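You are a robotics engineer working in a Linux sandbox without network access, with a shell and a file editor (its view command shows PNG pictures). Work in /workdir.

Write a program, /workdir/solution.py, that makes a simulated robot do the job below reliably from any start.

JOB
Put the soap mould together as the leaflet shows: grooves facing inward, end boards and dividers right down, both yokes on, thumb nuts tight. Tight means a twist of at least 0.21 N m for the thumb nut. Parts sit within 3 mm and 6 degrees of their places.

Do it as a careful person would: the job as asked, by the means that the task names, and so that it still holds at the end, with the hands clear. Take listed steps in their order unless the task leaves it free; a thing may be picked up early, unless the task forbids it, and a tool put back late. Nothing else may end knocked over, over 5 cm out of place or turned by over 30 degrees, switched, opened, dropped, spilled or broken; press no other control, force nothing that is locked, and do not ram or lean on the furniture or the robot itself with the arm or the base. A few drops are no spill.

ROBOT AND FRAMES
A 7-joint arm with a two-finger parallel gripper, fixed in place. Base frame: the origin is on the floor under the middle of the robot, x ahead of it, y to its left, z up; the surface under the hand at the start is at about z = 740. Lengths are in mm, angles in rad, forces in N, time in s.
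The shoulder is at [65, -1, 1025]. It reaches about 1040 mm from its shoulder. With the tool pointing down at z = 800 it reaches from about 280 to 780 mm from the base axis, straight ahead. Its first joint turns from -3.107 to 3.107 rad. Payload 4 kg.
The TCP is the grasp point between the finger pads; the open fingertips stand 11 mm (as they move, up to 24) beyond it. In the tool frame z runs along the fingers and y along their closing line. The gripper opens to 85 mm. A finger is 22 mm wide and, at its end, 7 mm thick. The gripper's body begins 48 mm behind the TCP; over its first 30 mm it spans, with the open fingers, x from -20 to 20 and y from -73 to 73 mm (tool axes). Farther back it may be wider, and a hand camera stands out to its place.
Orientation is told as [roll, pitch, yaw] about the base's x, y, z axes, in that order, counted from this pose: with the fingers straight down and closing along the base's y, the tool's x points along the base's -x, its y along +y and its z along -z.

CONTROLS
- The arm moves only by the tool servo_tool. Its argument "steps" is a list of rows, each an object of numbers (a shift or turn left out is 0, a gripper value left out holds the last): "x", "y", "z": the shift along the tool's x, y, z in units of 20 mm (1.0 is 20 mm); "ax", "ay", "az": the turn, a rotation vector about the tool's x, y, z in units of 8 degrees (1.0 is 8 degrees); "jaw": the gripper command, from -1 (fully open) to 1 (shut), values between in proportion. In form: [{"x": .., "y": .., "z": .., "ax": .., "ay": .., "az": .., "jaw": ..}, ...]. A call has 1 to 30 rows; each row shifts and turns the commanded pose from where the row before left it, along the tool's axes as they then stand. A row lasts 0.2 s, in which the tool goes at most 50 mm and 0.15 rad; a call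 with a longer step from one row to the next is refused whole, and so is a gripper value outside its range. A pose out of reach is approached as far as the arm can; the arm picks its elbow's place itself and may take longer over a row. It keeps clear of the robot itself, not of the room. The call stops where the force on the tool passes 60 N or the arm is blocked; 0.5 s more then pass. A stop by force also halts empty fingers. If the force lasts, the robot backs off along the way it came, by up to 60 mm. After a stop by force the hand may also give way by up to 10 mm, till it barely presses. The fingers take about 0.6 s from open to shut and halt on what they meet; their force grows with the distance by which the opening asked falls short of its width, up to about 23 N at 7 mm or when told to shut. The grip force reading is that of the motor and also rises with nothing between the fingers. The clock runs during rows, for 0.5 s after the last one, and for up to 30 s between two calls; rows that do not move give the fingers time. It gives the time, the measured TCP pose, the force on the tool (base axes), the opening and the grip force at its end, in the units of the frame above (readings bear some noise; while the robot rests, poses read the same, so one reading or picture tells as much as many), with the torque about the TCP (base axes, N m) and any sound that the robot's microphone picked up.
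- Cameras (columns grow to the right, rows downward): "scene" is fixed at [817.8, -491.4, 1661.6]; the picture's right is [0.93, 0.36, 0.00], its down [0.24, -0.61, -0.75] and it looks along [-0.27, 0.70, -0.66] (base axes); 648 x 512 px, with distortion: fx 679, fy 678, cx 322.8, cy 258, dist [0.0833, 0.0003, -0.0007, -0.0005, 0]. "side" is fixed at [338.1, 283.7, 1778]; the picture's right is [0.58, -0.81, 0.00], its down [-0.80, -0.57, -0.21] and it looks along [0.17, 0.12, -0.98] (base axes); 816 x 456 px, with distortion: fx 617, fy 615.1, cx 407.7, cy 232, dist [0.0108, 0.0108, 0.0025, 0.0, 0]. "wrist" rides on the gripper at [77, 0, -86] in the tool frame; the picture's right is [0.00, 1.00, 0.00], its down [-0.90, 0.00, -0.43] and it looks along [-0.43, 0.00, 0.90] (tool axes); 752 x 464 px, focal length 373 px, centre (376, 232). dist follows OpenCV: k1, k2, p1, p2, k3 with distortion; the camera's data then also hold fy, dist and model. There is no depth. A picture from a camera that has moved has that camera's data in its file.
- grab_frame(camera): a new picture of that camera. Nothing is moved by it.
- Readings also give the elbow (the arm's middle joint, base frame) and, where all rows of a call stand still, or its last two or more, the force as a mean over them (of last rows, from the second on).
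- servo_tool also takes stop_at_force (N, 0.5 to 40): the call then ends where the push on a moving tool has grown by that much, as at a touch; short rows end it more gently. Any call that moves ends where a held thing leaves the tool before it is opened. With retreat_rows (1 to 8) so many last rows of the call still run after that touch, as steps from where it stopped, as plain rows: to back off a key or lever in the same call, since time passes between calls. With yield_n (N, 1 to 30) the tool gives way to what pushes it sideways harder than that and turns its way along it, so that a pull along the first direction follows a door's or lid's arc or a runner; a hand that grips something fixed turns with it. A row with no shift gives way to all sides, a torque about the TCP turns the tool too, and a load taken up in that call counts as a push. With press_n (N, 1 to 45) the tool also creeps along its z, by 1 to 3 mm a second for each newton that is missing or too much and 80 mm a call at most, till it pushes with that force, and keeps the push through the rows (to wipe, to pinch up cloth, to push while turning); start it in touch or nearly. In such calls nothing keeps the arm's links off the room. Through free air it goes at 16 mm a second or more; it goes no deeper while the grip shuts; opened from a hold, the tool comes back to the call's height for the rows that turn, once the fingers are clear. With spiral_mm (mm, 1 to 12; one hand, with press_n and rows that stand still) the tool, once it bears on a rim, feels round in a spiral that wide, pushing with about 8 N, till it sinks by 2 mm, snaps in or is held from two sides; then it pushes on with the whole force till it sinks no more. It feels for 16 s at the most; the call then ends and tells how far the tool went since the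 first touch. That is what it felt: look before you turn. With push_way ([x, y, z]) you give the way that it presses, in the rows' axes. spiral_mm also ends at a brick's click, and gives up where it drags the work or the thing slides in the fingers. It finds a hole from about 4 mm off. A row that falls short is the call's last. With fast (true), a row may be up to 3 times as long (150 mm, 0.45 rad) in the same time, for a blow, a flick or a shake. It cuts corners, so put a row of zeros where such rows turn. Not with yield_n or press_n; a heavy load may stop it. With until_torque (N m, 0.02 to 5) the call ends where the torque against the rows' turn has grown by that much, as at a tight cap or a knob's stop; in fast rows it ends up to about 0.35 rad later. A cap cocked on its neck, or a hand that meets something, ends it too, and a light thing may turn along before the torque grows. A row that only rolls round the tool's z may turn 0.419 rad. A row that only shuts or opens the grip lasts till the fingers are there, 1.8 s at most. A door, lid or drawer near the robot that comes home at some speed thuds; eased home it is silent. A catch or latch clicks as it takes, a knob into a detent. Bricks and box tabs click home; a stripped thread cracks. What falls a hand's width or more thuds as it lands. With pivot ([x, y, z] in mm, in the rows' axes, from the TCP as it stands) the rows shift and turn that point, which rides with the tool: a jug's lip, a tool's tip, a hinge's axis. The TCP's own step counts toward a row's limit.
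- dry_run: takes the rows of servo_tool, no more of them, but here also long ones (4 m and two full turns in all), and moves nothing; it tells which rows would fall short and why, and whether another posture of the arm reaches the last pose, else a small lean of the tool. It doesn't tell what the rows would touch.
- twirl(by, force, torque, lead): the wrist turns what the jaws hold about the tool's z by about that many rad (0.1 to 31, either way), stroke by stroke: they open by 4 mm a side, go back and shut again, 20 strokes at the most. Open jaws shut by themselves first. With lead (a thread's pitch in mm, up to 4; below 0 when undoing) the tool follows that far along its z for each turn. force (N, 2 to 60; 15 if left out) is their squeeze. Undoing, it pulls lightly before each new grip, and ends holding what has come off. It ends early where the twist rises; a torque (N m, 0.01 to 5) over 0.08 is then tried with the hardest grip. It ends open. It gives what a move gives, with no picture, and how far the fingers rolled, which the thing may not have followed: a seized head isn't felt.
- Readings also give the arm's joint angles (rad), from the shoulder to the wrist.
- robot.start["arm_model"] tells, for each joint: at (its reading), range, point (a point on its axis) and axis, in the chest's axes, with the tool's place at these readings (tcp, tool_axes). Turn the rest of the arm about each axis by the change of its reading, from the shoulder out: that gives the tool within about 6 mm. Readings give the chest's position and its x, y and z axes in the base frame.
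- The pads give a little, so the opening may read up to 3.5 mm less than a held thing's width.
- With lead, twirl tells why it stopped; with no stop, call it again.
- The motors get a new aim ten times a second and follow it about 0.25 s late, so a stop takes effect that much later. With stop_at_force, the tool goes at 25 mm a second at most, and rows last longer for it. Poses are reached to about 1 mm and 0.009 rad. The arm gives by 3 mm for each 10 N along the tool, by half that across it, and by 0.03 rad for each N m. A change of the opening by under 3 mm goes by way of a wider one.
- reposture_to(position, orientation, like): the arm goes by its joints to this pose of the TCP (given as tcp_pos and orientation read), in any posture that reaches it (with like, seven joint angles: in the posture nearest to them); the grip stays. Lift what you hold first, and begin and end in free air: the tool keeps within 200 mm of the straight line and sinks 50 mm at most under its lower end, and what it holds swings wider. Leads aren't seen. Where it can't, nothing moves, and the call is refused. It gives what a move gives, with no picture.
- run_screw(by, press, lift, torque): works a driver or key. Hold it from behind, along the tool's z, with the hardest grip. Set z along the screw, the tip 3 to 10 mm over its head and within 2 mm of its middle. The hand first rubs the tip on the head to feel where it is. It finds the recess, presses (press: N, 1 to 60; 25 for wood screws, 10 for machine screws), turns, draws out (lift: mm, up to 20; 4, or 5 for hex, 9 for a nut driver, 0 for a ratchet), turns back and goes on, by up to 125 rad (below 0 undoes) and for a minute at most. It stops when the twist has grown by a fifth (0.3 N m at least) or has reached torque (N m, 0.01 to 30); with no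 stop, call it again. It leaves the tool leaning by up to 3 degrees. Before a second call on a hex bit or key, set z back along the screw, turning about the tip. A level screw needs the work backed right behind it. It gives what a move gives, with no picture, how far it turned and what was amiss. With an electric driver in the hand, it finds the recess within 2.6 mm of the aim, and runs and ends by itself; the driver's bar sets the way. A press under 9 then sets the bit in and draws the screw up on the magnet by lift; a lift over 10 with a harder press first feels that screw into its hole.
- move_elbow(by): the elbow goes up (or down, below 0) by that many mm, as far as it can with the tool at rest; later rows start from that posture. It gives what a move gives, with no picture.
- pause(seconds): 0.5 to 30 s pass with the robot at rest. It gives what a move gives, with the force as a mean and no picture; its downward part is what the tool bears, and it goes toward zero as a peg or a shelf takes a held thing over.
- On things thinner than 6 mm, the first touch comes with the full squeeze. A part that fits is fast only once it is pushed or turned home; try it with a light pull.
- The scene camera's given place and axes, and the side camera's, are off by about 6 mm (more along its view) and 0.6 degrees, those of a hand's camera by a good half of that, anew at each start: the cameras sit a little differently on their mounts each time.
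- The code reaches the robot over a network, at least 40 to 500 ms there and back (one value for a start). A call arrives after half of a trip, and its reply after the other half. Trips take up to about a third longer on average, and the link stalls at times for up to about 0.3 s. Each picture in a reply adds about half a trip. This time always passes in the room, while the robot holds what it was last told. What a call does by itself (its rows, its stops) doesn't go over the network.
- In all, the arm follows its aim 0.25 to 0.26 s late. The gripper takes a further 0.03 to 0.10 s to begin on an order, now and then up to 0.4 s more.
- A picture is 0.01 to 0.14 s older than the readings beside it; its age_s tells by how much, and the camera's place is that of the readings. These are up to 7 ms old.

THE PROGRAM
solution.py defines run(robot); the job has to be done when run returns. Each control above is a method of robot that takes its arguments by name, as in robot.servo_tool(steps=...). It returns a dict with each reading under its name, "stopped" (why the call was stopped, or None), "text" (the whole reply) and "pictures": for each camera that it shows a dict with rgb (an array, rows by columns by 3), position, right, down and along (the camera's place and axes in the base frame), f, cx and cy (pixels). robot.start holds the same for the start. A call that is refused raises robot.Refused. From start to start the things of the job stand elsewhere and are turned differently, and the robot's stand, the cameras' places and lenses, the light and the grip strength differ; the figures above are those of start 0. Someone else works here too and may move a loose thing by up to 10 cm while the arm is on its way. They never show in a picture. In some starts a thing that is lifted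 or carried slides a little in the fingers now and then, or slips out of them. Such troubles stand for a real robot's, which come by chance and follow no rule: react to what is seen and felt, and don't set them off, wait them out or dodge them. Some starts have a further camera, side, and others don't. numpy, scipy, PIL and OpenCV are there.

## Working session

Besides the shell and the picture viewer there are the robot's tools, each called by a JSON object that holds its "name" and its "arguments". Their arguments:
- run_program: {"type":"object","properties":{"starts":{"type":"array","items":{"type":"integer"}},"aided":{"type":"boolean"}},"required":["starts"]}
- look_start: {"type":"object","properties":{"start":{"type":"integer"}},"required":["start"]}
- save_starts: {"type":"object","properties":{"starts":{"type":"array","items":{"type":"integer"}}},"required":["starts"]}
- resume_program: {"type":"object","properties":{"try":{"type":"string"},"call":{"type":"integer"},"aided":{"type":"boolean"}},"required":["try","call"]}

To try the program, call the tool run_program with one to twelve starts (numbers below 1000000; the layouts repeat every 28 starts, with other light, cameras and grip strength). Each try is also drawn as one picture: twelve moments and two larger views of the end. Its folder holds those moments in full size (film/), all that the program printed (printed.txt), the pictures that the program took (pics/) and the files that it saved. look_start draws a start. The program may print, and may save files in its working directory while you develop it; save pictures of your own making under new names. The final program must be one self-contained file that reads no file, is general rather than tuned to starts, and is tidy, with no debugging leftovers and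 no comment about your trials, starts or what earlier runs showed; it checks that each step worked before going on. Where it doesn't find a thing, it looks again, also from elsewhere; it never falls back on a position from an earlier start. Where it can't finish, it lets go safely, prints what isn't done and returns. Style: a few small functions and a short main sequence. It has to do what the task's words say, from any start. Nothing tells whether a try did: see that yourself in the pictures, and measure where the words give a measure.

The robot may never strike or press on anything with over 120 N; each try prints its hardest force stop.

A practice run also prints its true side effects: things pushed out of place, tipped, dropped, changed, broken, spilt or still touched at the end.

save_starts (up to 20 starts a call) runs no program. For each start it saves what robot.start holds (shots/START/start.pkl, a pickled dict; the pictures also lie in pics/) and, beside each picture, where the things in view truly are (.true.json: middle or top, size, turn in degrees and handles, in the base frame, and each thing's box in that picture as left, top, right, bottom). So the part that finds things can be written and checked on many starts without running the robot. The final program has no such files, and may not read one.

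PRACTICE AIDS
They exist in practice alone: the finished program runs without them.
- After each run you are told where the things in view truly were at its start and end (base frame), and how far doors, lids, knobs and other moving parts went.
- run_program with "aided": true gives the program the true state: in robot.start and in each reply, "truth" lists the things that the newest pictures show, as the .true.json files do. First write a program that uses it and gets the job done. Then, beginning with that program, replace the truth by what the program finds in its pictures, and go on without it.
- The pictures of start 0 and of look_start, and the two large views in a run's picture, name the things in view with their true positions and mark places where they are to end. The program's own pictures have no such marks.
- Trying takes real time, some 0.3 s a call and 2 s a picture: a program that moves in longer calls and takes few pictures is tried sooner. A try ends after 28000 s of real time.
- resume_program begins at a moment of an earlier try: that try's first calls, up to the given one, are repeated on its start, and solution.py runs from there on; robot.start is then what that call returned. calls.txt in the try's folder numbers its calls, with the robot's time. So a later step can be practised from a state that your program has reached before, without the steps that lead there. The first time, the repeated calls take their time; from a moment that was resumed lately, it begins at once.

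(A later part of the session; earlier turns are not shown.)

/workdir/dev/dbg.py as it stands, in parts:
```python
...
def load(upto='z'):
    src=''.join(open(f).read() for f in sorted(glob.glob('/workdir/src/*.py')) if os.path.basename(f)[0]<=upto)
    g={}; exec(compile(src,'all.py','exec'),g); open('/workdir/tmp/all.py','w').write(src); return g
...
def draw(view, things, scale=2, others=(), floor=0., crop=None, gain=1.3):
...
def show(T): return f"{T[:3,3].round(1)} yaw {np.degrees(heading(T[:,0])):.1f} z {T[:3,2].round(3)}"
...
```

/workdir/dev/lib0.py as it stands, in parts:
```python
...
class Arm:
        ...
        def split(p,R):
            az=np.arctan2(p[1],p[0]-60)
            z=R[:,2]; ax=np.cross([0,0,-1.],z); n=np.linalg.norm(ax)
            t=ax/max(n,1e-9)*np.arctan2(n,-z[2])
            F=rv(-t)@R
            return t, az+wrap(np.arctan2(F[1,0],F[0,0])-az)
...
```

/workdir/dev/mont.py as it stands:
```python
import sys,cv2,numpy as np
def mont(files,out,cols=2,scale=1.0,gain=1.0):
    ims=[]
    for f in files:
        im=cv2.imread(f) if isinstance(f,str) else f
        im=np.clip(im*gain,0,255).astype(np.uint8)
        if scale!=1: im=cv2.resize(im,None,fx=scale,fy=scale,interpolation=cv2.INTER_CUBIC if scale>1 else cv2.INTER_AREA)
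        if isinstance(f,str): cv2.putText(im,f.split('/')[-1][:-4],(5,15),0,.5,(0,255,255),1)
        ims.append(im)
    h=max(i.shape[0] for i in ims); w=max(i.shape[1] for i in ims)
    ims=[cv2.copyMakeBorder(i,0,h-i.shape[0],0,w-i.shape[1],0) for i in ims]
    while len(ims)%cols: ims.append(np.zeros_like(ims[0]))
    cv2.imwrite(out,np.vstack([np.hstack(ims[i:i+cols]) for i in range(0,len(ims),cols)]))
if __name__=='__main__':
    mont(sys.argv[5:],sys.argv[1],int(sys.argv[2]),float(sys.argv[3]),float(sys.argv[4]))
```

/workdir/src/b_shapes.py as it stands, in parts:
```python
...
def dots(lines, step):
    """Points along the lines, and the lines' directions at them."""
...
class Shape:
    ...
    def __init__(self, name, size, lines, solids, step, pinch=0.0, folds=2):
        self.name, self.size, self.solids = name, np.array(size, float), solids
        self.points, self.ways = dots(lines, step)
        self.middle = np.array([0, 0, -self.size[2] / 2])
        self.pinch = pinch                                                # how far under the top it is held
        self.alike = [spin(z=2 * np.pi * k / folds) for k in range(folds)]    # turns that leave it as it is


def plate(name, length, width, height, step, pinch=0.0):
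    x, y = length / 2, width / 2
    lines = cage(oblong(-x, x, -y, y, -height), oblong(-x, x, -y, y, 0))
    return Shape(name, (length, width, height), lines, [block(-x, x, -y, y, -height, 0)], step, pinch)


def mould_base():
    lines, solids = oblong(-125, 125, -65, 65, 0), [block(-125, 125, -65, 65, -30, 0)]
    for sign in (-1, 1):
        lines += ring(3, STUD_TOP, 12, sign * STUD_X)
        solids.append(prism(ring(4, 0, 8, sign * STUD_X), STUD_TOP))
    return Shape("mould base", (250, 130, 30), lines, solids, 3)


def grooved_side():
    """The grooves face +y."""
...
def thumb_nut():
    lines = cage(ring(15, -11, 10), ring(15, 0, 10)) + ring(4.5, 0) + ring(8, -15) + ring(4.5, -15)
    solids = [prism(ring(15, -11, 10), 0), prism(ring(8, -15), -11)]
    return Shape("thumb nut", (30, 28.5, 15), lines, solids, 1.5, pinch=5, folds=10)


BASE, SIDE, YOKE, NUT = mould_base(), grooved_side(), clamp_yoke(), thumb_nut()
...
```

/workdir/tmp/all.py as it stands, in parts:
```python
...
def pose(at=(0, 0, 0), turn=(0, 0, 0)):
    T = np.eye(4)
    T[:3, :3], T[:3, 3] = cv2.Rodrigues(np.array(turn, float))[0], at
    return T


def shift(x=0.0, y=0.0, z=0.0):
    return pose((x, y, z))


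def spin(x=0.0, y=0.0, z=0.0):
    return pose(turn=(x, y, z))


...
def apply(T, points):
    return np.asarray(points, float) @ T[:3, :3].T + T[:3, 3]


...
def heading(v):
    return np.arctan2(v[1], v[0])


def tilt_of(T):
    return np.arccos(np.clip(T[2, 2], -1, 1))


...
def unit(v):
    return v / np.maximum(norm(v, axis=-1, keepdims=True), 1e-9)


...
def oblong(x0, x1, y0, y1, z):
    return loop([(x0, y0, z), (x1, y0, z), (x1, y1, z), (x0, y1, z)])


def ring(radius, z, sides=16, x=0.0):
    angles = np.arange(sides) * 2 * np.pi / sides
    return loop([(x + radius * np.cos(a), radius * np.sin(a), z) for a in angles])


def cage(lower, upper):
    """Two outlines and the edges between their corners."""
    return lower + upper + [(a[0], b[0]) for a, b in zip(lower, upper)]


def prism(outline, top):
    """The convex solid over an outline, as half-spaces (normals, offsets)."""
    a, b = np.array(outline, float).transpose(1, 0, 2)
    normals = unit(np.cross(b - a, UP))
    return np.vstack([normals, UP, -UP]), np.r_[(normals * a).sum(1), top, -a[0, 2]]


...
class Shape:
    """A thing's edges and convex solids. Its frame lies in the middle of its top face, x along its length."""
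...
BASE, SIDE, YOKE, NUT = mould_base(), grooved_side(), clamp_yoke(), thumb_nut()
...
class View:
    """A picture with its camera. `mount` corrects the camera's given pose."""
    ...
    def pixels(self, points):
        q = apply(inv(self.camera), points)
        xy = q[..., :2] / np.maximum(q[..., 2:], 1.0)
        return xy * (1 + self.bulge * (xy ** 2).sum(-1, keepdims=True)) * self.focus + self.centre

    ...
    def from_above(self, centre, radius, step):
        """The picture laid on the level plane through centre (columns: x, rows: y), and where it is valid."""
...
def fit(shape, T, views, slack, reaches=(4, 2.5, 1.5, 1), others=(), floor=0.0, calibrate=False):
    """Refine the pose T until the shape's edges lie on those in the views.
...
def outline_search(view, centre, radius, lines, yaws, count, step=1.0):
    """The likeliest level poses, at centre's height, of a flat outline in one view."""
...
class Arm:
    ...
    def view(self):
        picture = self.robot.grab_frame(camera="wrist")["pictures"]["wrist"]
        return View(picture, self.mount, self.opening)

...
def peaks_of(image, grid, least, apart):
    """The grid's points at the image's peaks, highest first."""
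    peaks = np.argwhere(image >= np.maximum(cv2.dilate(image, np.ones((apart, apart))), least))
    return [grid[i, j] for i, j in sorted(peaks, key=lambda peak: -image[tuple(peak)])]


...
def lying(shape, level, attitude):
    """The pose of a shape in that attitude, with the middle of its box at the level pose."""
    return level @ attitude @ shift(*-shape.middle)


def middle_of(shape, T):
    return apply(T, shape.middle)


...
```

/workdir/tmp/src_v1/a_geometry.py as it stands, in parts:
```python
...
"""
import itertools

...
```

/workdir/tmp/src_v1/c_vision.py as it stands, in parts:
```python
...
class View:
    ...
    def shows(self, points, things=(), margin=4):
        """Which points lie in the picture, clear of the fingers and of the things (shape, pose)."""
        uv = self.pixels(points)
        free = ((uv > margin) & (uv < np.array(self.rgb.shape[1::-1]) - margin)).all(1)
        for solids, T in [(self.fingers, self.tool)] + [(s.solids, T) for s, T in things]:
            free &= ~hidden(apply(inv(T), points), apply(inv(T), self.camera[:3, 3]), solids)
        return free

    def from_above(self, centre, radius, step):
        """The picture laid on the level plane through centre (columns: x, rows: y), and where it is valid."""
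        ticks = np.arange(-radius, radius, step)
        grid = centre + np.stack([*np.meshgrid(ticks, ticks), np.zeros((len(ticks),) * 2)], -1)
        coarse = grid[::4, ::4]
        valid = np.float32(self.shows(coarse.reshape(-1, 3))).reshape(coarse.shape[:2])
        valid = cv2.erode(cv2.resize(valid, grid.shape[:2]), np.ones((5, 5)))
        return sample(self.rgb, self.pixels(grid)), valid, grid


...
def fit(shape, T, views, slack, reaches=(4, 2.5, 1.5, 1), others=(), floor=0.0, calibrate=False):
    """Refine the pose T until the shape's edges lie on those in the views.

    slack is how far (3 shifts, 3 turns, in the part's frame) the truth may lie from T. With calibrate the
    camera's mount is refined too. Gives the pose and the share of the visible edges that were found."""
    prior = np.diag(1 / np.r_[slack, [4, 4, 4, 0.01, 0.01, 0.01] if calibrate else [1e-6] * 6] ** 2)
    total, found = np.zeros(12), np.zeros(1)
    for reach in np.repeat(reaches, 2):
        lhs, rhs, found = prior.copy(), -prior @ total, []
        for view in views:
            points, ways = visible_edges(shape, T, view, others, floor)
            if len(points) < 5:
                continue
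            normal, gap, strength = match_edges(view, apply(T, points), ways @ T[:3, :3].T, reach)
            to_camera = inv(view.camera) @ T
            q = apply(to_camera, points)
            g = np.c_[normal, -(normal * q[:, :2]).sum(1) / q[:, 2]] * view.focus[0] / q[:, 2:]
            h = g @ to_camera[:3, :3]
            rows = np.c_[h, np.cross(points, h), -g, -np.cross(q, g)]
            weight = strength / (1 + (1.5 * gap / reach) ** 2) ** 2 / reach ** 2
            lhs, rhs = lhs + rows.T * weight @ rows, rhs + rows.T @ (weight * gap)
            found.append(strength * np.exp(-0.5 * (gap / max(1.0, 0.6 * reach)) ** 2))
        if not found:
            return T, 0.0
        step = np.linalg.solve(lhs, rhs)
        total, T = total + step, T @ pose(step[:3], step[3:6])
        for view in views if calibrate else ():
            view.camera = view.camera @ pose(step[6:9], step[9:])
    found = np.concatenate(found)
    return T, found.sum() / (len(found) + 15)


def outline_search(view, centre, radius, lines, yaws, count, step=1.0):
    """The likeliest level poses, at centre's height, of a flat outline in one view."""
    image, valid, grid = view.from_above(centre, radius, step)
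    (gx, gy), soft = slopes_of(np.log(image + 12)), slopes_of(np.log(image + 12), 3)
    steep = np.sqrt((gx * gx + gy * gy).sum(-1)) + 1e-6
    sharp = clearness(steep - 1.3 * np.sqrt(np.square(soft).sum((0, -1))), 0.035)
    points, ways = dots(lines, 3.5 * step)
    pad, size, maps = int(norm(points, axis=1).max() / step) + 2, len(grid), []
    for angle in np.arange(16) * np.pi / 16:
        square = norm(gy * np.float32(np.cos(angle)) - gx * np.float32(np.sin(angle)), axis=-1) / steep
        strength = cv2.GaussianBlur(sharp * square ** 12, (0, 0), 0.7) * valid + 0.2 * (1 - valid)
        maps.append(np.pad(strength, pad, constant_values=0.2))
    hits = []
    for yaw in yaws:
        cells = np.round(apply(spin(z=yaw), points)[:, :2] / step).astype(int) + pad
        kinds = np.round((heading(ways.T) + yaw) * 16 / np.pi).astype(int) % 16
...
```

View /workdir/tmp/m.png

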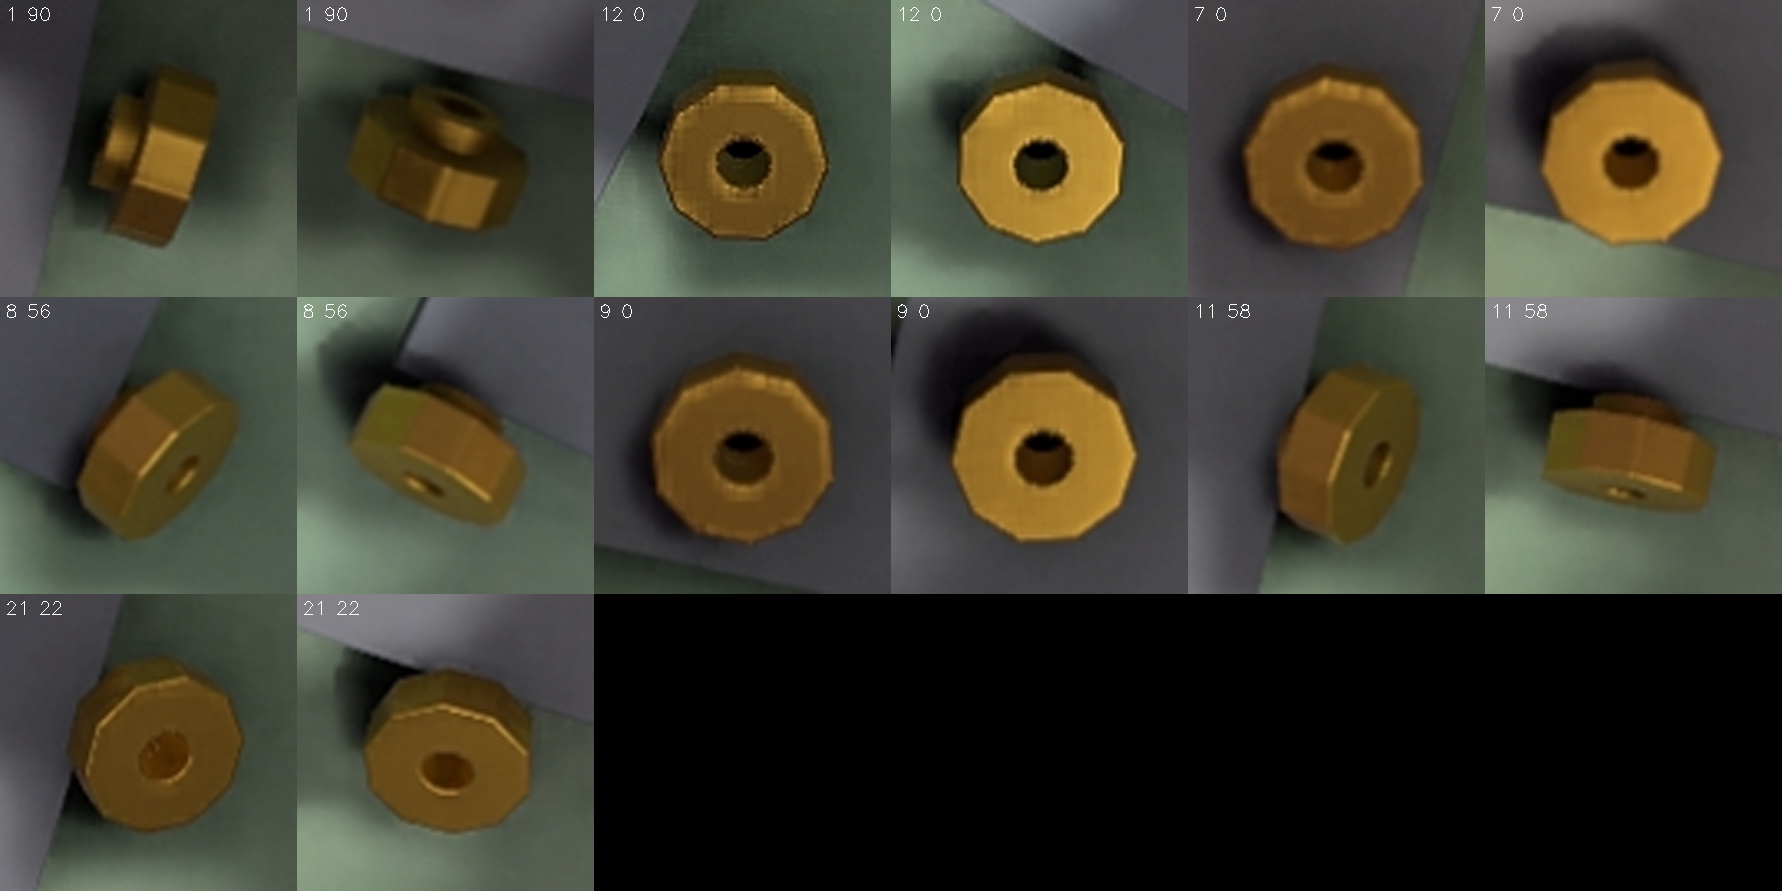

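```bash
cd /workdir/dev; cat > s2.py <<'EOF'
from dbg import *
S=pickle.load(open('/workdir/tmp/survey.pkl','rb'))
def brass_patches(view,centre,radius):
    image,valid,grid=view.from_above(centre,radius,1.0)
    red,green,blue=cv2.split(image)
    brass=np.clip((np.minimum(red/1.05,green)/(blue+4)-1.4)/.4,0,1)*valid
    im=cv2.GaussianBlur(brass,(0,0),8)-cv2.GaussianBlur(brass,(0,0),20)
    return peaks_of(im,grid,.15,25),im,grid
ims=[]
TURNS=[spin(z=h)@spin(y=t)@spin(z=k-h*(t==0)) for t in (0,.45,1.0,np.pi/2,np.pi) for h in (np.arange(8)*np.pi/4 if 0<t<3 else [0]) for k in (0,np.pi/10)]
for s,(m,B,pics) in S.items():
    ov=View(pics[5][0],m,85); c=apply(B,[270,-70,-12])
    P,im,grid=brass_patches(ov,c,220)
    nuts=[t for t in pics[5][1] if t['name']=='thumb nut']
    print(s,[(round(min(norm((p-t['centre'])[:2]) for t in nuts)),round(float(im[(grid==p).all(-1)][0]),2)) for p in P])
    for k,t in enumerate(nuts):
        V=[View(p,m,85) for p,_ in pics[6+2*k:8+2*k]]
        p=min(P,key=lambda p:norm(p-t['centre']))
        t0=time.time()
        lhs,rhs=np.zeros((3,3)),np.zeros(3)
        for v in V:
            q=min(brass_patches(v,p,50)[0],key=lambda q:norm(q-p)); d=unit(q-v.camera[:3,3]); A=np.eye(3)-np.outer(d,d); lhs+=A; rhs+=A@q
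        c=np.linalg.solve(lhs,rhs)
        R=[fit(NUT,lying(NUT,shift(*c),A),V,[3,3,3,.2,.2,.2],(5,3,2,1)) for A in TURNS]
        R.sort(key=lambda r:-r[1]); T,sc=R[0]
        alt=[r[1] for r in R if r[0][:3,2]@T[:3,2]<.95][0]; same=sum(r[0][:3,2]@T[:3,2]>.995 and r[1]>sc-.03 for r in R)
        t=min([x for x in pics[6+2*k][1] if x['name']=='thumb nut'],key=lambda x:norm(x['centre']-c))
        print('   tri',(c-t['centre']).round(1),'fit',(middle_of(NUT,T)-t['centre']).round(1),'tilt',round(np.degrees(tilt_of(T))),t['tilt'],f"sc {sc:.2f} alt {alt:.2f} n {same} {time.time()-t0:.1f}s")
        if t['tilt']>0 or (s in(9,12) and k==0): ims+=[draw(v,[(NUT,T)],4,crop=(300,300)) for v in V]
mont(ims,'/workdir/tmp/m.png',6,1)
EOF
python3 s2.py
```

```text
1 [(2, 0.58), (1, 0.45)]
   tri [-0.1 -0.   6. ] fit [-0.1  0.4  0.3] tilt 2 0 sc 0.61 alt 0.47 n 1 2.4s
   tri [-1.4  0.6  1.1] fit [-0.4  0.6  0.3] tilt 87 90 sc 0.56 alt 0.43 n 2 2.3s
12 [(2, 0.55), (2, 0.52), (194, 0.19)]
   tri [-0.8 -0.3  5.7] fit [0.1 0.2 1.3] tilt 2 0 sc 0.57 alt 0.44 n 1 2.2s
   tri [-0.  -0.5  7.6] fit [-0.2 -0.3  1.6] tilt 4 0 sc 0.47 alt 0.46 n 2 2.2s
7 [(1, 0.56), (2, 0.53), (188, 0.16)]
   tri [ 0.8 -0.   7.1] fit [0.5 0.6 0.8] tilt 1 0 sc 0.58 alt 0.45 n 2 2.4s
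   tri [-0.   0.3  5.3] fit [0.3 0.3 0.9] tilt 3 0 sc 0.61 alt 0.47 n 2 2.5s
8 [(1, 0.57), (1, 0.52), (173, 0.16)]
   tri [-0.8  1.5 -0.8] fit [-0.2  0.7 -0.3] tilt 58 56 sc 0.63 alt 0.30 n 2 2.3s
   tri [-0.3 -0.4  5.5] fit [-0.2 -0.4  1.2] tilt 2 0 sc 0.62 alt 0.48 n 2 2.3s
9 [(2, 0.54), (1, 0.53), (154, 0.24), (112, 0.16)]
   tri [-0.1 -1.1  6.9] fit [-0.4 -0.4 -0.5] tilt 1 0 sc 0.56 alt 0.44 n 2 2.3s
   tri [-0.5 -0.5  6.7] fit [-0.2  0.1 -0.6] tilt 0 0 sc 0.60 alt 0.47 n 2 2.3s
11 [(1, 0.52), (2, 0.51)]
   tri [-0.9  1.3  2.6] fit [-0.4  0.9  0.9] tilt 60 58 sc 0.65 alt 0.36 n 2 2.3s
   tri [0.1 0.6 5.3] fit [-0.   0.5  0.9] tilt 1 0 sc 0.63 alt 0.50 n 1 2.3s
21 [(2, 0.57), (1, 0.55)]
   tri [-1.3  0.3  3.5] fit [-0.7 -0.6  0.9] tilt 20 22 sc 0.69 alt 0.49 n 4 2.2s
   tri [ 0.  -0.5  6.2] fit [-0.3 -0.3  1.6] tilt 1 0 sc 0.68 alt 0.52 n 1 2.5s
23 [(2, 0.58), (2, 0.57)]
   tri [0.6 0.  5.4] fit [ 0.1  0.2 -0. ] tilt 2 0 sc 0.64 alt 0.49 n 2 2.7s
   tri [-0.   0.1  4.7] fit [ 0.5  0.5 -0.4] tilt 1 0 sc 0.64 alt 0.51 n 2 2.7s
24 [(2, 0.57), (3, 0.55), (144, 0.23), (148, 0.2)]
   tri [0.5 0.1 5.6] fit [ 0.1  0.6 -0.7] tilt 1 0 sc 0.63 alt 0.50 n 2 2.8s
   tri [-0.5  0.1  3.2] fit [ 0.1  0.3 -0.1] tilt 2 0 sc 0.62 alt 0.47 n 2 2.8s
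17 [(3, 0.58), (1, 0.54)]
   tri [-1.   0.3  7.5] fit [-0.8  0.7  1.3] tilt 0 0 sc 0.61 alt 0.49 n 2 2.8s
   tri [0.4 0.6 4.7] fit [0.3 0.6 1. ] tilt 1 0 sc 0.67 alt 0.51 n 2 2.7s
```

View /workdir/tmp/m.png

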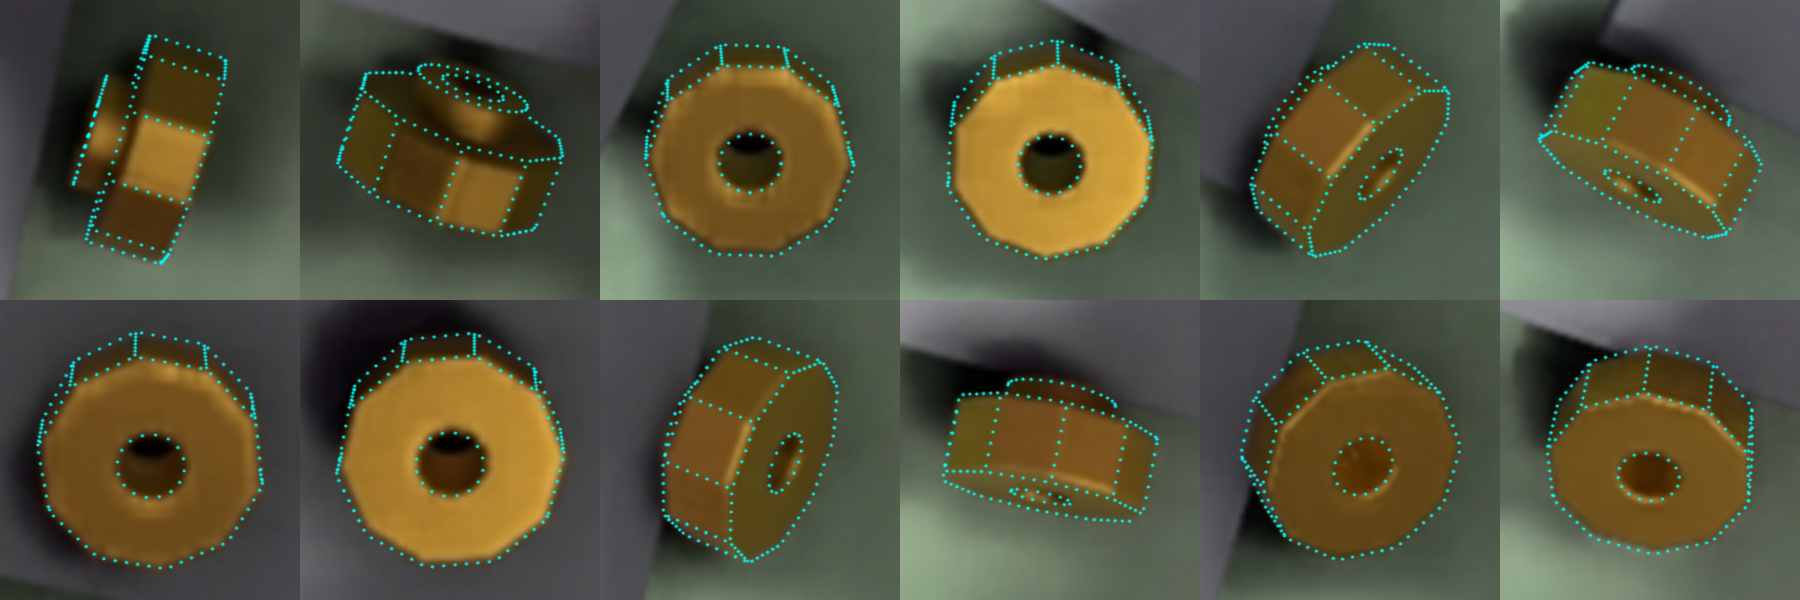

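```bash
cd /workdir/dev; cat > s3.py <<'EOF'
from dbg import *
S=pickle.load(open('/workdir/tmp/survey.pkl','rb'))
def nut(r=15,rt=15,h=11,hole=4.5,boss=8):
    lines = cage(ring(r, -h, 10), ring(rt, 0, 10)) + ring(hole, 0) + ring(boss, -15) + ring(hole, -15)
    solids = [prism(ring(min(r,rt), -h, 10), 0), prism(ring(boss, -15), -h)]
    return Shape("thumb nut", (30, 28.5, 15), lines, solids, 1.5, pinch=5, folds=10)
cases=[]
TURNS=[spin(z=h)@spin(y=t)@spin(z=k-h*(t==0)) for t in (0,.45,1.0,np.pi/2) for h in (np.arange(8)*np.pi/4 if 0<t<3 else [0]) for k in (0,np.pi/10)]
for s,(m,B,pics) in S.items():
    nuts=[t for t in pics[5][1] if t['name']=='thumb nut']
    for k,t in enumerate(nuts):
        V=[View(p,m,85) for p,_ in pics[6+2*k:8+2*k]]
        t=min([x for x in pics[6+2*k][1] if x['name']=='thumb nut'],key=lambda x:norm(np.array(x['centre'])-t['centre']))
        T,sc=max((fit(NUT,lying(NUT,shift(*t['centre']),A),V,[3,3,3,.2,.2,.2],(5,3,2,1)) for A in (TURNS if t['tilt'] else TURNS[:2])),key=lambda r:r[1])
        cases.append((V,T,t))
def ev(**k):
    s=nut(**k); R=[fit(s,T,V,[3,3,3,.2,.2,.2],(2,1,1)) for V,T,t in cases]
    return np.mean([r[1] for r in R]),np.min([r[1] for r in R]),np.mean([(middle_of(s,r[0])-c[2]['centre'])[2] for r,c in zip(R,cases)])
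base=dict(r=15,rt=15,h=11,hole=4.5,boss=8)
for it in range(2):
  for key,vals in (('rt',(14.2,14.5,14.75,15)),('r',(14.2,14.5,14.75,15)),('h',(9.5,10,10.5,11)),('hole',(3.8,4,4.2,4.5)),('boss',(7.5,8,8.5))):
    sc=[ev(**{**base,key:v}) for v in vals]; base[key]=vals[int(np.argmax([s[0] for s in sc]))]
    if it: print(key,vals,np.round(sc,3).tolist())
print(base)
EOF
python3 s3.py
```

```text
rt (14.2, 14.5, 14.75, 15) [[0.639, 0.562, 0.822], [0.691, 0.584, 0.436], [0.685, 0.594, 0.32], [0.654, 0.593, 0.128]]
r (14.2, 14.5, 14.75, 15) [[0.671, 0.556, 0.507], [0.691, 0.584, 0.436], [0.689, 0.599, 0.481], [0.679, 0.6, 0.576]]
h (9.5, 10, 10.5, 11) [[0.682, 0.571, 0.454], [0.688, 0.635, 0.438], [0.691, 0.584, 0.436], [0.687, 0.554, 0.434]]
hole (3.8, 4, 4.2, 4.5) [[0.645, 0.589, 0.381], [0.66, 0.588, 0.38], [0.676, 0.586, 0.4], [0.691, 0.584, 0.436]]
boss (7.5, 8, 8.5) [[0.69, 0.581, 0.433], [0.691, 0.584, 0.436], [0.69, 0.577, 0.419]]
{'r': 14.5, 'rt': 14.5, 'h': 10.5, 'hole': 4.5, 'boss': 8}
```

```bash
cd /workdir/dev; cat > s4.py <<'EOF'
from dbg import *
S=pickle.load(open('/workdir/tmp/survey.pkl','rb'))
ims=[]
ATT=[spin(x=r)@spin(y=p) for r in (0,.3,-.3,np.pi/2,-np.pi/2,np.pi) for p in ((0,.13,-.13) if r==0 else (0,))]
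for s,(m,B,pics) in S.items():
    ov=View(pics[0][0],m,85); c=apply(B,[-280,-70,-7])
    ys=[t for t in pics[0][1] if t['name']=='clamp yoke']
    t0=time.time(); found=[]
    for y in (11,):
        for level in outline_search(ov,c,220,oblong(-52,52,-y,y,0),np.arange(0,np.pi,1.6/52),16,1.0):
            R=[fit(YOKE,lying(YOKE,level@shift(z=-8.5),A),[ov],[4,4,4,.1,.1,.05],(3,2,1),[(BASE,B)]) for A in (ATT[0],ATT[5],ATT[6])]
            found.append(max(R,key=lambda r:r[1]))
    found.sort(key=lambda r:-r[1])
    print(s,[(round(min(norm((middle_of(YOKE,T)-t['centre'])[:2]) for t in ys)),round(float(sc),2)) for T,sc in found[:6]],f'{time.time()-t0:.1f}s')
    for k,t in enumerate(ys):
        V=[View(p,m,85) for p,_ in pics[1+2*k:3+2*k]]
        near=[r for r in found if norm(middle_of(YOKE,r[0])-t['centre'])<15]
        if not near: print('   MISSED',t['tilt']); continue
        T0=near[0][0]; t0=time.time()
        level=pose(middle_of(YOKE,T0),(0,0,heading(T0[:,0])))
        R=[fit(YOKE,lying(YOKE,level,A),V,[4,4,4,.1,.1,.05],(8,5,3,2,1),[(BASE,B)]) for A in ATT]
        R.sort(key=lambda r:-r[1]); T,sc=R[0]
        alt=[r[1] for r in R if r[0][:3,2]@T[:3,2]<.95][0]; same=sum(r[0][:3,2]@T[:3,2]>.995 and r[1]>sc-.03 for r in R)
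        print('   first',(level[:3,3]-t['centre']).round(1),'fit',(middle_of(YOKE,T)-t['centre']).round(1),'tilt',round(np.degrees(tilt_of(T))),t['tilt'],f"sc {sc:.2f} alt {alt:.2f} n {same} {time.time()-t0:.1f}s")
        if t['tilt']>9 or (s in(12,) and k==0): ims+=[draw(v,[(YOKE,T)],2,crop=(440,440)) for v in V]
mont(ims,'/workdir/tmp/m.png',4,.9)
EOF
python3 s4.py
```

```text
1 [(1, 0.88), (144, 0.77), (133, 0.58), (138, 0.55), (146, 0.55), (116, 0.55)] 1.8s
   first [ 1.9 -0.2 -2.6] fit [ 0.3 -0.1 -0.5] tilt 7 7 sc 0.78 alt 0.49 n 3 0.8s
   first [-0.6 -0.9 -4.2] fit [-0.3 -0.2 -1. ] tilt 6 6 sc 0.73 alt 0.66 n 1 0.8s
12 [(2, 0.88), (188, 0.88), (179, 0.81), (158, 0.79), (2, 0.75), (218, 0.59)] 1.7s
   first [ 0.6  1.6 -3.7] fit [ 0.3 -0.6 -0.4] tilt 8 5 sc 0.82 alt 0.63 n 5 0.8s
   first [-2.   0.8 -3.6] fit [-0.  -0.5  0.6] tilt 1 0 sc 0.86 alt 0.61 n 5 0.8s
7 [(108, 0.85), (97, 0.85), (75, 0.76), (2, 0.69), (1, 0.6), (67, 0.56)] 1.8s
   first [0.6 0.3 1.5] fit [ 0.4 -0.1  0.9] tilt 1 0 sc 0.78 alt 0.55 n 5 0.8s
   first [1.2 1.2 1.3] fit [ 0.3 -0.1  0.4] tilt 90 90 sc 0.70 alt 0.47 n 1 0.8s
8 [(2, 0.88), (183, 0.87), (169, 0.86), (149, 0.78), (1, 0.68), (143, 0.63)] 1.7s
   first [ 0.5  0.9 -0.1] fit [ 0.4 -0.2  0.6] tilt 1 0 sc 0.79 alt 0.56 n 1 0.7s
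   first [-1.9  0.6 -2.5] fit [-0.1 -0.4  0.3] tilt 2 0 sc 0.82 alt 0.64 n 5 0.7s
9 [(1, 0.93), (193, 0.89), (199, 0.88), (212, 0.88), (206, 0.88), (173, 0.79)] 1.5s
   MISSED 20
   first [-0.3 -0.6 -2.7] fit [-3.   1.8 -4.4] tilt 15 0 sc 0.80 alt 0.64 n 4 0.7s
11 [(169, 0.88), (155, 0.88), (4, 0.86), (0, 0.81), (136, 0.76), (14, 0.65)] 1.7s
   first [ 0.7  3.9 -4.7] fit [-0.1  0.9 -1. ] tilt 7 8 sc 0.69 alt 0.45 n 2 0.8s
   first [ 0.1 -0.2  1.9] fit [-0.3 -0.3  0.2] tilt 1 0 sc 0.83 alt 0.60 n 5 0.7s
21 [(3, 0.91), (211, 0.88), (218, 0.88), (2, 0.87), (198, 0.86), (178, 0.78)] 1.7s
   first [-0.3  2.4 -3.4] fit [-0.4 -0.6  0.7] tilt 9 9 sc 0.75 alt 0.56 n 3 0.8s
   first [-2.8 -0.6 -3.4] fit [-1.4 -0.9 -1.4] tilt 8 7 sc 0.73 alt 0.60 n 4 0.8s
23 [(187, 0.79), (207, 0.76), (155, 0.74), (160, 0.72), (166, 0.71), (150, 0.71)] 1.6s
   first [-1.6  0.8 -1.3] fit [ 1.  -0.2 -0.4] tilt 7 7 sc 0.82 alt 0.60 n 5 0.8s
   MISSED 90
24 [(192, 0.86), (199, 0.85), (206, 0.85), (175, 0.77), (1, 0.65), (1, 0.62)] 1.8s
   first [ 0.7  0.9 -2.4] fit [-0.   0.1  0.1] tilt 1 0 sc 0.70 alt 0.58 n 4 0.9s
   first [0.8 0.1 2.1] fit [-2.9  0.8 -3.1] tilt 14 0 sc 0.76 alt 0.72 n 4 0.8s
17 [(1, 0.85), (157, 0.81), (164, 0.78), (124, 0.76), (113, 0.69), (108, 0.66)] 1.9s
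   first [ 2.9  3.8 -7.4] fit [-0.2  0.4  0.1] tilt 8 8 sc 0.82 alt 0.64 n 5 0.8s
   first [-0.2 -1.4 -1.2] fit [-0.2 -0.4  0.6] tilt 5 5 sc 0.81 alt 0.63 n 4 0.8s
```

View /workdir/tmp/m.png

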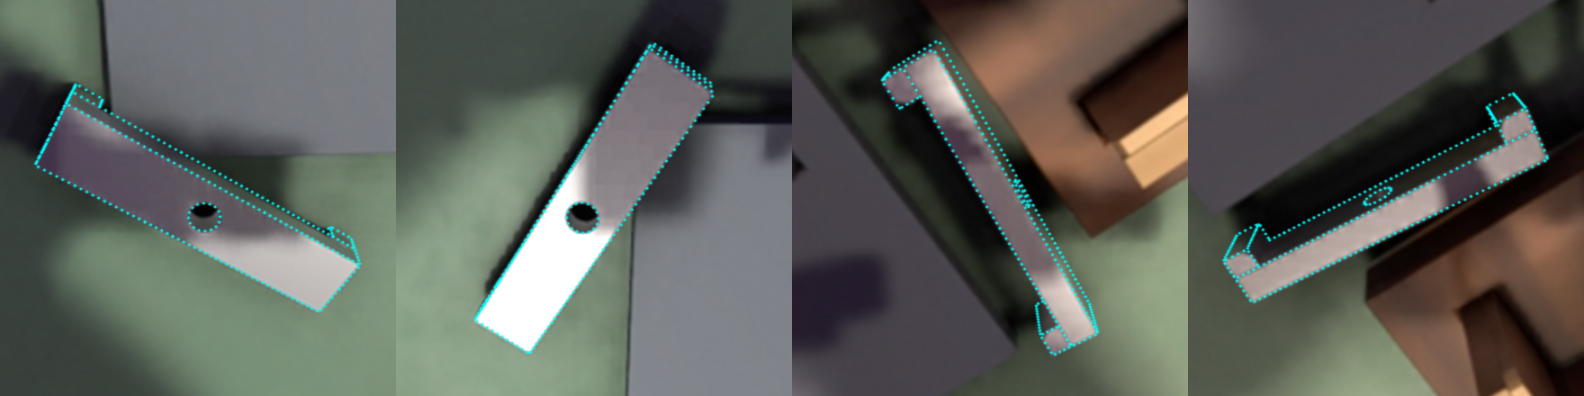

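```bash
cd /workdir/dev; cat > s5.py <<'EOF'
from dbg import *
S=pickle.load(open('/workdir/tmp/survey.pkl','rb'))
ims=[]
for s in (9,24,23):
    m,B,pics=S[s]
    ims.append(draw(View(pics[0][0],m,85),[],1))
    ys=[t for t in pics[0][1] if t['name']=='clamp yoke']; print(s,[(t['centre'],t['yaw'],t['tilt'],t['foot_top_z']) for t in ys])
    row=[]
    for k,t in enumerate(ys):
        print('   ',[(x['centre'],x['tilt']) for x in pics[2+2*k][1] if x['name']=='clamp yoke'])
        for p,_ in pics[1+2*k:3+2*k]:
            v=View(p,m,85); uv=v.pixels(np.array([t['centre']]))[0]
            row.append(cv2.getRectSubPix(draw(v,[],1),(232,232),tuple(map(float,uv))))
    ims.append(np.vstack([np.hstack(row[:2]),np.hstack(row[2:])]))
cv2.imwrite('/workdir/tmp/m.png',np.vstack([np.hstack(ims[i:i+2]) for i in (0,2,4)]))
EOF
python3 s5.py
```

```text
9 [([572.0, -139.0, 752.0], 161.0, 20, [740.0, 764.0]), ([488.0, -306.0, 760.0], -114.0, 0, [752.0, 769.0])]
    [([572.0, -139.0, 752.0], 20), ([488.0, -306.0, 760.0], 0)]
    [([572.0, -139.0, 752.0], 20), ([488.0, -306.0, 760.0], 0)]
24 [([720.0, -36.0, 748.0], -160.0, 0, [740.0, 757.0]), ([584.0, -140.0, 748.0], -95.0, 0, [740.0, 757.0])]
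    [([720.0, -36.0, 748.0], 0), ([584.0, -140.0, 748.0], 0)]
    [([720.0, -36.0, 748.0], 0), ([584.0, -140.0, 748.0], 0)]
23 [([630.0, -139.0, 755.0], 18.0, 7, [740.0, 770.0]), ([460.0, -228.0, 751.0], -138.0, 90, [740.0, 762.0])]
    [([630.0, -139.0, 755.0], 7), ([460.0, -228.0, 751.0], 90)]
    [([630.0, -139.0, 755.0], 7), ([460.0, -228.0, 751.0], 90)]
```

View /workdir/tmp/m.png

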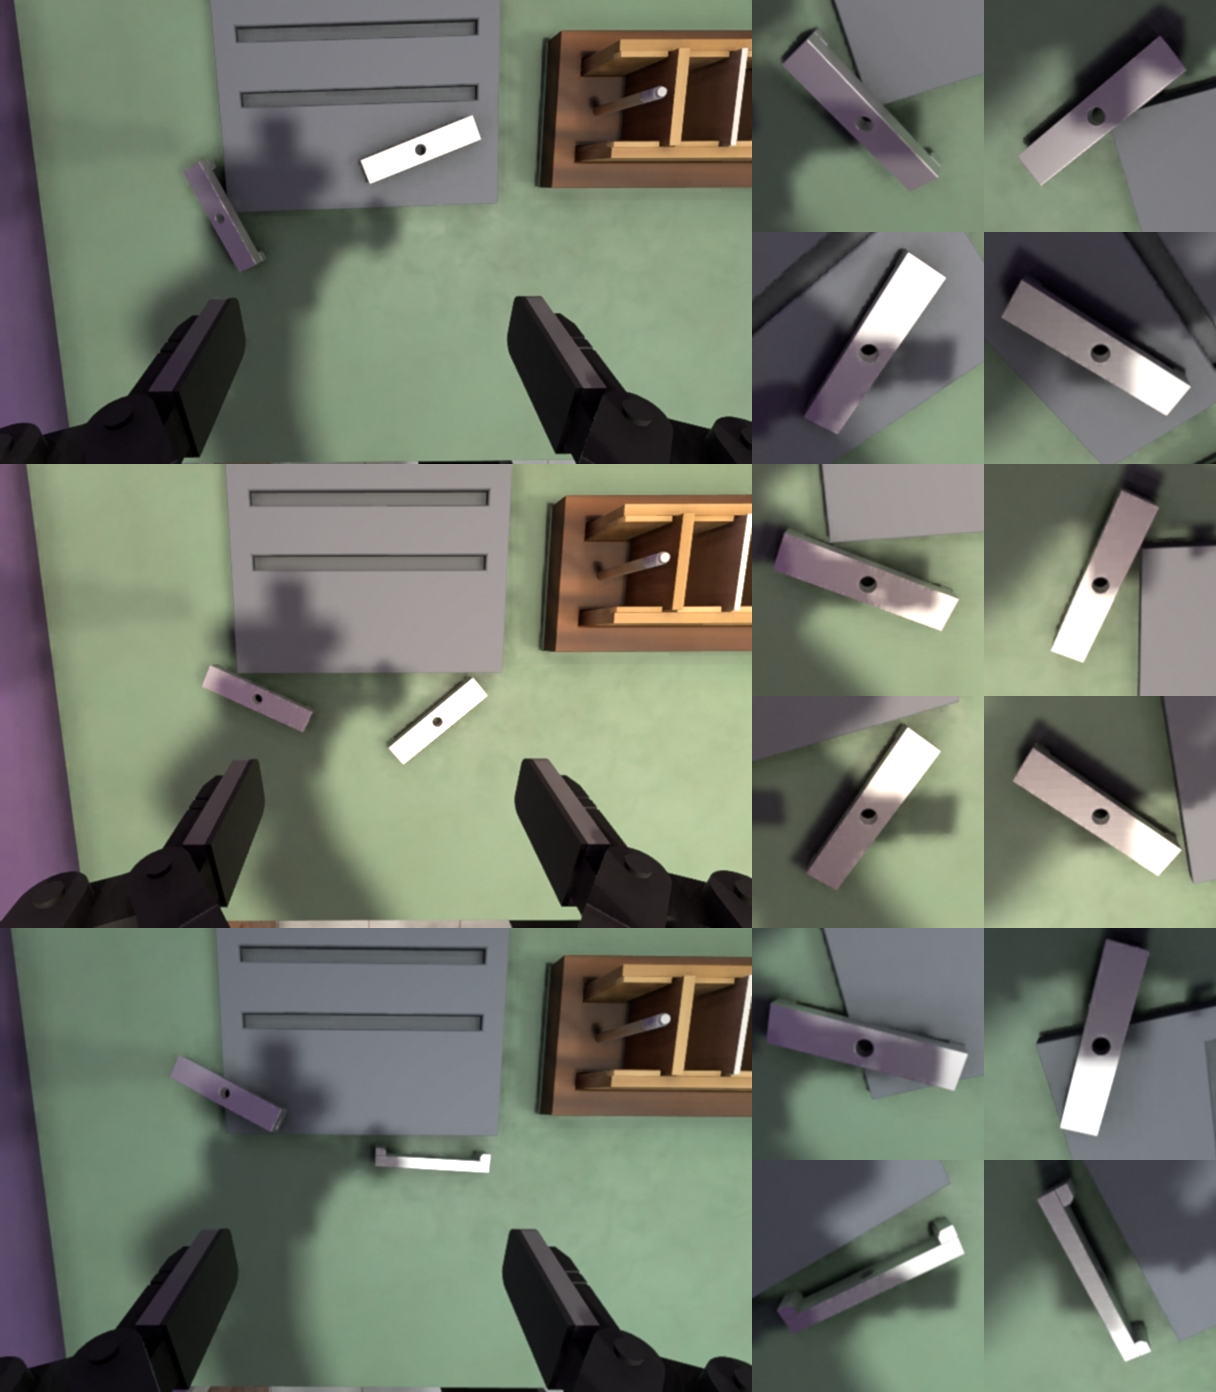

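```bash
cd /workdir; python3 - <<'EOF'
import re
p='src/b_shapes.py'; s=open(p).read()
s=s.replace('''for k in range(folds)]    # turns that leave it as it is
''','''for k in range(folds)]    # turns that leave it as it is

    def counting(self, counts):
        """The shape with each of its edge points counted so many times."""
        shape = copy.copy(self)
        shape.points, shape.ways = (np.repeat(a, counts, 0) for a in (self.points, self.ways))
        return shape

    def top(self, T):
        """Only the edges of the face that is uppermost at the pose T."""
        axis = np.argmax(np.abs(T[2, :3]))
        heights = self.points[:, axis] * np.sign(T[2, axis])
        return self.counting(heights > heights.max() - 0.5)

    def crosswise(self, times):
        """The shape with more weight on the edges across its width."""
        return self.counting(np.where(np.abs(self.ways[:, 0]) < 0.9, times, 1))
''')
s=s.replace('''    lines = cage(ring(15, -11, 10), ring(15, 0, 10)) + ring(4.5, 0) + ring(8, -15) + ring(4.5, -15)
    solids = [prism(ring(15, -11, 10), 0), prism(ring(8, -15), -11)]''','''    lines = cage(ring(14.6, -10.3, 10), ring(14.6, 0, 10)) + ring(4.5, 0) + ring(8, -15) + ring(4.5, -15)
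    solids = [prism(ring(14.6, -10.3, 10), 0), prism(ring(8, -15), -10.3)]''')
open(p,'w').write(s)
p='src/a_geometry.py'; s=open(p).read()
s=s.replace('import itertools','import copy\nimport itertools'); open(p,'w').write(s)
p='src/c_vision.py'; s=open(p).read()
s=s.replace('''        lhs, rhs, found = prior.copy(), -prior @ total, []''','''        lhs, rhs, found, across = prior.copy(), -prior @ total, [], []''')
s=s.replace('''0.6 * reach)) ** 2))
''','''0.6 * reach)) ** 2))
            across.append(np.abs(ways[:, 0]) < 0.9)
''')
s=s.replace('''    found = np.concatenate(found)
    return T, found.sum() / (len(found) + 15)''','''    found, across = np.concatenate(found), np.concatenate(across)
    return T, np.sqrt(found.sum() / (len(found) + 15) * found[across].sum() / (across.sum() + 4))''')
s=s.replace('''    total, found = np.zeros(12), np.zeros(1)
''','''    total = np.zeros(12)
''')
s=s.replace('''def outline_search(view, centre, radius, lines, yaws, count, step=1.0):
    """The likeliest level poses, at centre's height, of a flat outline in one view."""
    image, valid, grid = view.from_above(centre, radius, step)''','''def outline_search(view, centre, radius, points, ways, yaws, count, step=1.0, others=()):
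    """The likeliest level poses, at centre's height, of a flat outline (points, their directions) in one view."""
    image, valid, grid = view.from_above(centre, radius, step, others)''')
s=s.replace('''    points, ways = dots(lines, 3.5 * step)
''','')
s=s.replace('def from_above(self, centre, radius, step):','def from_above(self, centre, radius, step, others=()):').replace('self.shows(coarse.reshape(-1, 3))','self.shows(coarse.reshape(-1, 3), others)')
open(p,'w').write(s)
EOF
cd dev; cat > s4.py <<'EOF'
from dbg import *
S=pickle.load(open('/workdir/tmp/survey.pkl','rb'))
ims=[]
ATT=[spin(x=r)@spin(y=p) for r in (0,.3,-.3,np.pi/2,-np.pi/2,np.pi) for p in ((0,.13,-.13) if r==0 else (0,))]
def two(shape,T,V,slack,coarse,others):
    T=fit(shape.top(T),T,V,slack,coarse,others)[0]
    return fit(shape,T,V,slack,(2,1),others)
for s,(m,B,pics) in S.items():
    ov=View(pics[0][0],m,85); c=apply(B,[-280,-70,-7])
    ys=[t for t in pics[0][1] if t['name']=='clamp yoke']
    built=[(BASE,B),(SIDE,B@shift(0,-36,47)),(SIDE,B@spin(z=np.pi)@shift(0,-36,47))]
    t0=time.time(); found=[]
    for A in (ATT[0],ATT[5]):
        top=YOKE.top(A).crosswise(2); L=lying(YOKE,np.eye(4),A)
        P=apply(L,top.points[::2]); h=P[0,2]; W=top.ways[::2]@L[:3,:3].T
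        for level in outline_search(ov,c,220,P*[1,1,0],W,np.arange(0,np.pi*(1 if A is ATT[0] else 2),1.6/52),10,1.0,built):
            found.append(two(YOKE,level@shift(z=-h)@L,[ov],[4,4,4,.05,.05,.05],(3,),built))
    found.sort(key=lambda r:-r[1])
    print(s,[(round(min(norm((middle_of(YOKE,T)-t['centre'])[:2]) for t in ys)),round(float(sc),2)) for T,sc in found[:6]],f'{time.time()-t0:.1f}s')
    for k,t in enumerate(ys):
        V=[View(p,m,85) for p,_ in pics[1+2*k:3+2*k]]
        near=[r for r in found if norm(middle_of(YOKE,r[0])-t['centre'])<15]
        if not near: print('   MISSED',t['tilt']); continue
        T0=near[0][0]; t0=time.time()
        level=pose(middle_of(YOKE,T0),(0,0,heading(T0[:,0])))
        R=[two(YOKE,lying(YOKE,level,A),V,[4,4,4,.1,.1,.05],(8,5,3,2),built) for A in ATT]
        R.sort(key=lambda r:-r[1]); T,sc=R[0]
        alt=[r[1] for r in R if r[0][:3,2]@T[:3,2]<.95][0]; same=sum(r[0][:3,2]@T[:3,2]>.995 and r[1]>sc-.03 for r in R)
        print('   first',(level[:3,3]-t['centre']).round(1),'fit',(middle_of(YOKE,T)-t['centre']).round(1),'tilt',round(np.degrees(tilt_of(T))),t['tilt'],f"sc {sc:.2f} alt {alt:.2f} n {same} {time.time()-t0:.1f}s")
EOF
python3 s4.py
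```

```text
1 [(1, 0.84), (95, 0.4), (2, 0.4), (133, 0.22), (179, 0.19), (118, 0.19)] 3.7s
   first [ 1.9 -0.7 -1.9] fit [ 0.3 -0.1 -0.5] tilt 8 7 sc 0.70 alt 0.37 n 5 1.0s
   first [-0.5 -1.3 -5.5] fit [-0.3 -0.1 -0.7] tilt 7 6 sc 0.66 alt 0.43 n 4 1.0s
12 [(1, 0.71), (1, 0.7), (156, 0.45), (127, 0.42), (10, 0.23), (140, 0.22)] 3.6s
   first [ 0.5  1.3 -3.1] fit [ 0.3 -0.4 -0.4] tilt 7 5 sc 0.82 alt 0.55 n 5 1.0s
   first [-0.4 -0.4 -1.5] fit [-0.  -0.5  0.6] tilt 1 0 sc 0.81 alt 0.52 n 5 1.0s
7 [(1, 0.58), (1, 0.55), (2, 0.47), (8, 0.45), (6, 0.38), (9, 0.31)] 3.6s
   first [0.6 0.4 1. ] fit [ 0.4 -0.1  0.9] tilt 1 0 sc 0.72 alt 0.49 n 5 1.1s
   first [ 0.4  0.6 -0. ] fit [ 0.2 -0.1  0.4] tilt 90 90 sc 0.60 alt 0.40 n 1 1.1s
8 [(1, 0.62), (1, 0.59), (137, 0.26), (214, 0.22), (200, 0.18), (204, 0.17)] 3.6s
   first [0.9 0.2 0.3] fit [ 0.4 -0.2  0.6] tilt 1 0 sc 0.76 alt 0.52 n 5 0.9s
   first [ 0.5 -0.3  1.1] fit [-0.  -0.4  0.3] tilt 2 0 sc 0.75 alt 0.50 n 5 1.0s
9 [(1, 0.92), (116, 0.2), (119, 0.18), (120, 0.18), (142, 0.17), (122, 0.17)] 3.7s
   MISSED 20
   first [-0.3 -0.6 -2.4] fit [-3.   1.8 -4.9] tilt 15 0 sc 0.70 alt 0.38 n 1 1.1s
11 [(0, 0.71), (1, 0.62), (156, 0.46), (86, 0.43), (135, 0.21), (213, 0.2)] 4.0s
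   first [-0.1  1.2 -1.2] fit [-0.1  0.8 -1. ] tilt 7 8 sc 0.67 alt 0.40 n 5 1.0s
   first [-0.2 -0.3  0.9] fit [-0.3 -0.3  0.2] tilt 1 0 sc 0.79 alt 0.53 n 5 1.0s
21 [(3, 0.85), (1, 0.66), (10, 0.24), (175, 0.21), (133, 0.2), (157, 0.2)] 3.7s
   first [-0.6  0.3 -1.8] fit [-0.4 -0.6  0.6] tilt 9 9 sc 0.69 alt 0.46 n 5 1.0s
   first [-2.8 -0.6 -4.7] fit [-1.1 -0.9 -0.5] tilt 8 7 sc 0.69 alt 0.41 n 5 1.0s
23 [(1, 0.66), (2, 0.51), (2, 0.44), (10, 0.4), (7, 0.4), (173, 0.17)] 3.6s
   first [-1.5  0.8 -2.1] fit [ 1.  -0.3 -0.4] tilt 7 7 sc 0.81 alt 0.51 n 5 1.0s
   first [ 0.5  0.2 -0.8] fit [ 0.4 -0.  -0.8] tilt 92 90 sc 0.56 alt 0.44 n 1 1.0s
24 [(0, 0.62), (0, 0.6), (9, 0.27), (9, 0.25), (155, 0.23), (198, 0.18)] 3.8s
   first [ 0.4 -0.  -0.5] fit [0.  0.  0.1] tilt 1 0 sc 0.65 alt 0.40 n 5 1.0s
   first [-0.2 -0.2 -0.7] fit [-0.1  0.  -1. ] tilt 1 0 sc 0.70 alt 0.44 n 4 0.9s
17 [(1, 0.78), (3, 0.57), (103, 0.4), (98, 0.39), (110, 0.36), (115, 0.36)] 3.5s
   first [ 2.2  1.9 -4.4] fit [-0.2  0.4  0.1] tilt 8 8 sc 0.80 alt 0.47 n 5 1.0s
   first [-0.2 -1.4 -1.5] fit [-0.2 -0.4  0.6] tilt 5 5 sc 0.77 alt 0.48 n 5 1.0s
```

```bash
cd /workdir/dev; cat > s5.py <<'EOF'
from dbg import *
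S=pickle.load(open('/workdir/tmp/survey.pkl','rb'))
m,B,pics=S[9]
V=[View(p,m,85) for p,_ in pics[3:5]]
T=pose((488,-306,769),(0,0,np.radians(-114)))
ims=[draw(v,[(YOKE,T)],2,crop=(440,440)) for v in V]
for r in ((8,5,3,2),(3,2),(2,1)):
    T1,sc=fit(YOKE.top(T),T,V,[4,4,4,.1,.1,.05],r); print(r,show(T1),sc, fit(YOKE,T1,V,[4,4,4,.1,.1,.05],(2,1))[1])
ims+=[draw(v,[(YOKE,T1)],2,crop=(440,440)) for v in V]
print([ (p.get('age_s'),) for p,_ in pics[1:5]])
ov=View(pics[0][0],m,85); c=apply(B,[-280,-70,-7])
T=pose((572,-139,752),(0,0,np.radians(161)))
for roll in(.35,-.35):
    T1=lying(YOKE,T,spin(x=roll)); print(fit(YOKE,T1,[ov],[4,4,4,.05,.05,.05],(3,2,1))[1])
print(apply(inv(B),[572,-139,752]))
mont(ims,'/workdir/tmp/m.png',4,1)
EOF
python3 s5.py
```

```text
(8, 5, 3, 2) [ 487.5 -306.   767.4] yaw -113.7 z [-0.01  0.    1.  ] 0.8702475403211589 0.6736714174701299
(3, 2) [ 487.5 -306.   767.4] yaw -113.7 z [-0.01  0.01  1.  ] 0.8699375678806686 0.6737064493414209
(2, 1) [ 487.5 -305.9  767.4] yaw -113.7 z [-0.01  0.01  1.  ] 0.8480445389079829 0.6746524279892946
[(0.134,), (0.135,), (0.123,), (0.124,)]
0.7090132670146678
0.5107212786395082
[-418.13  -90.44  -18.13]
```

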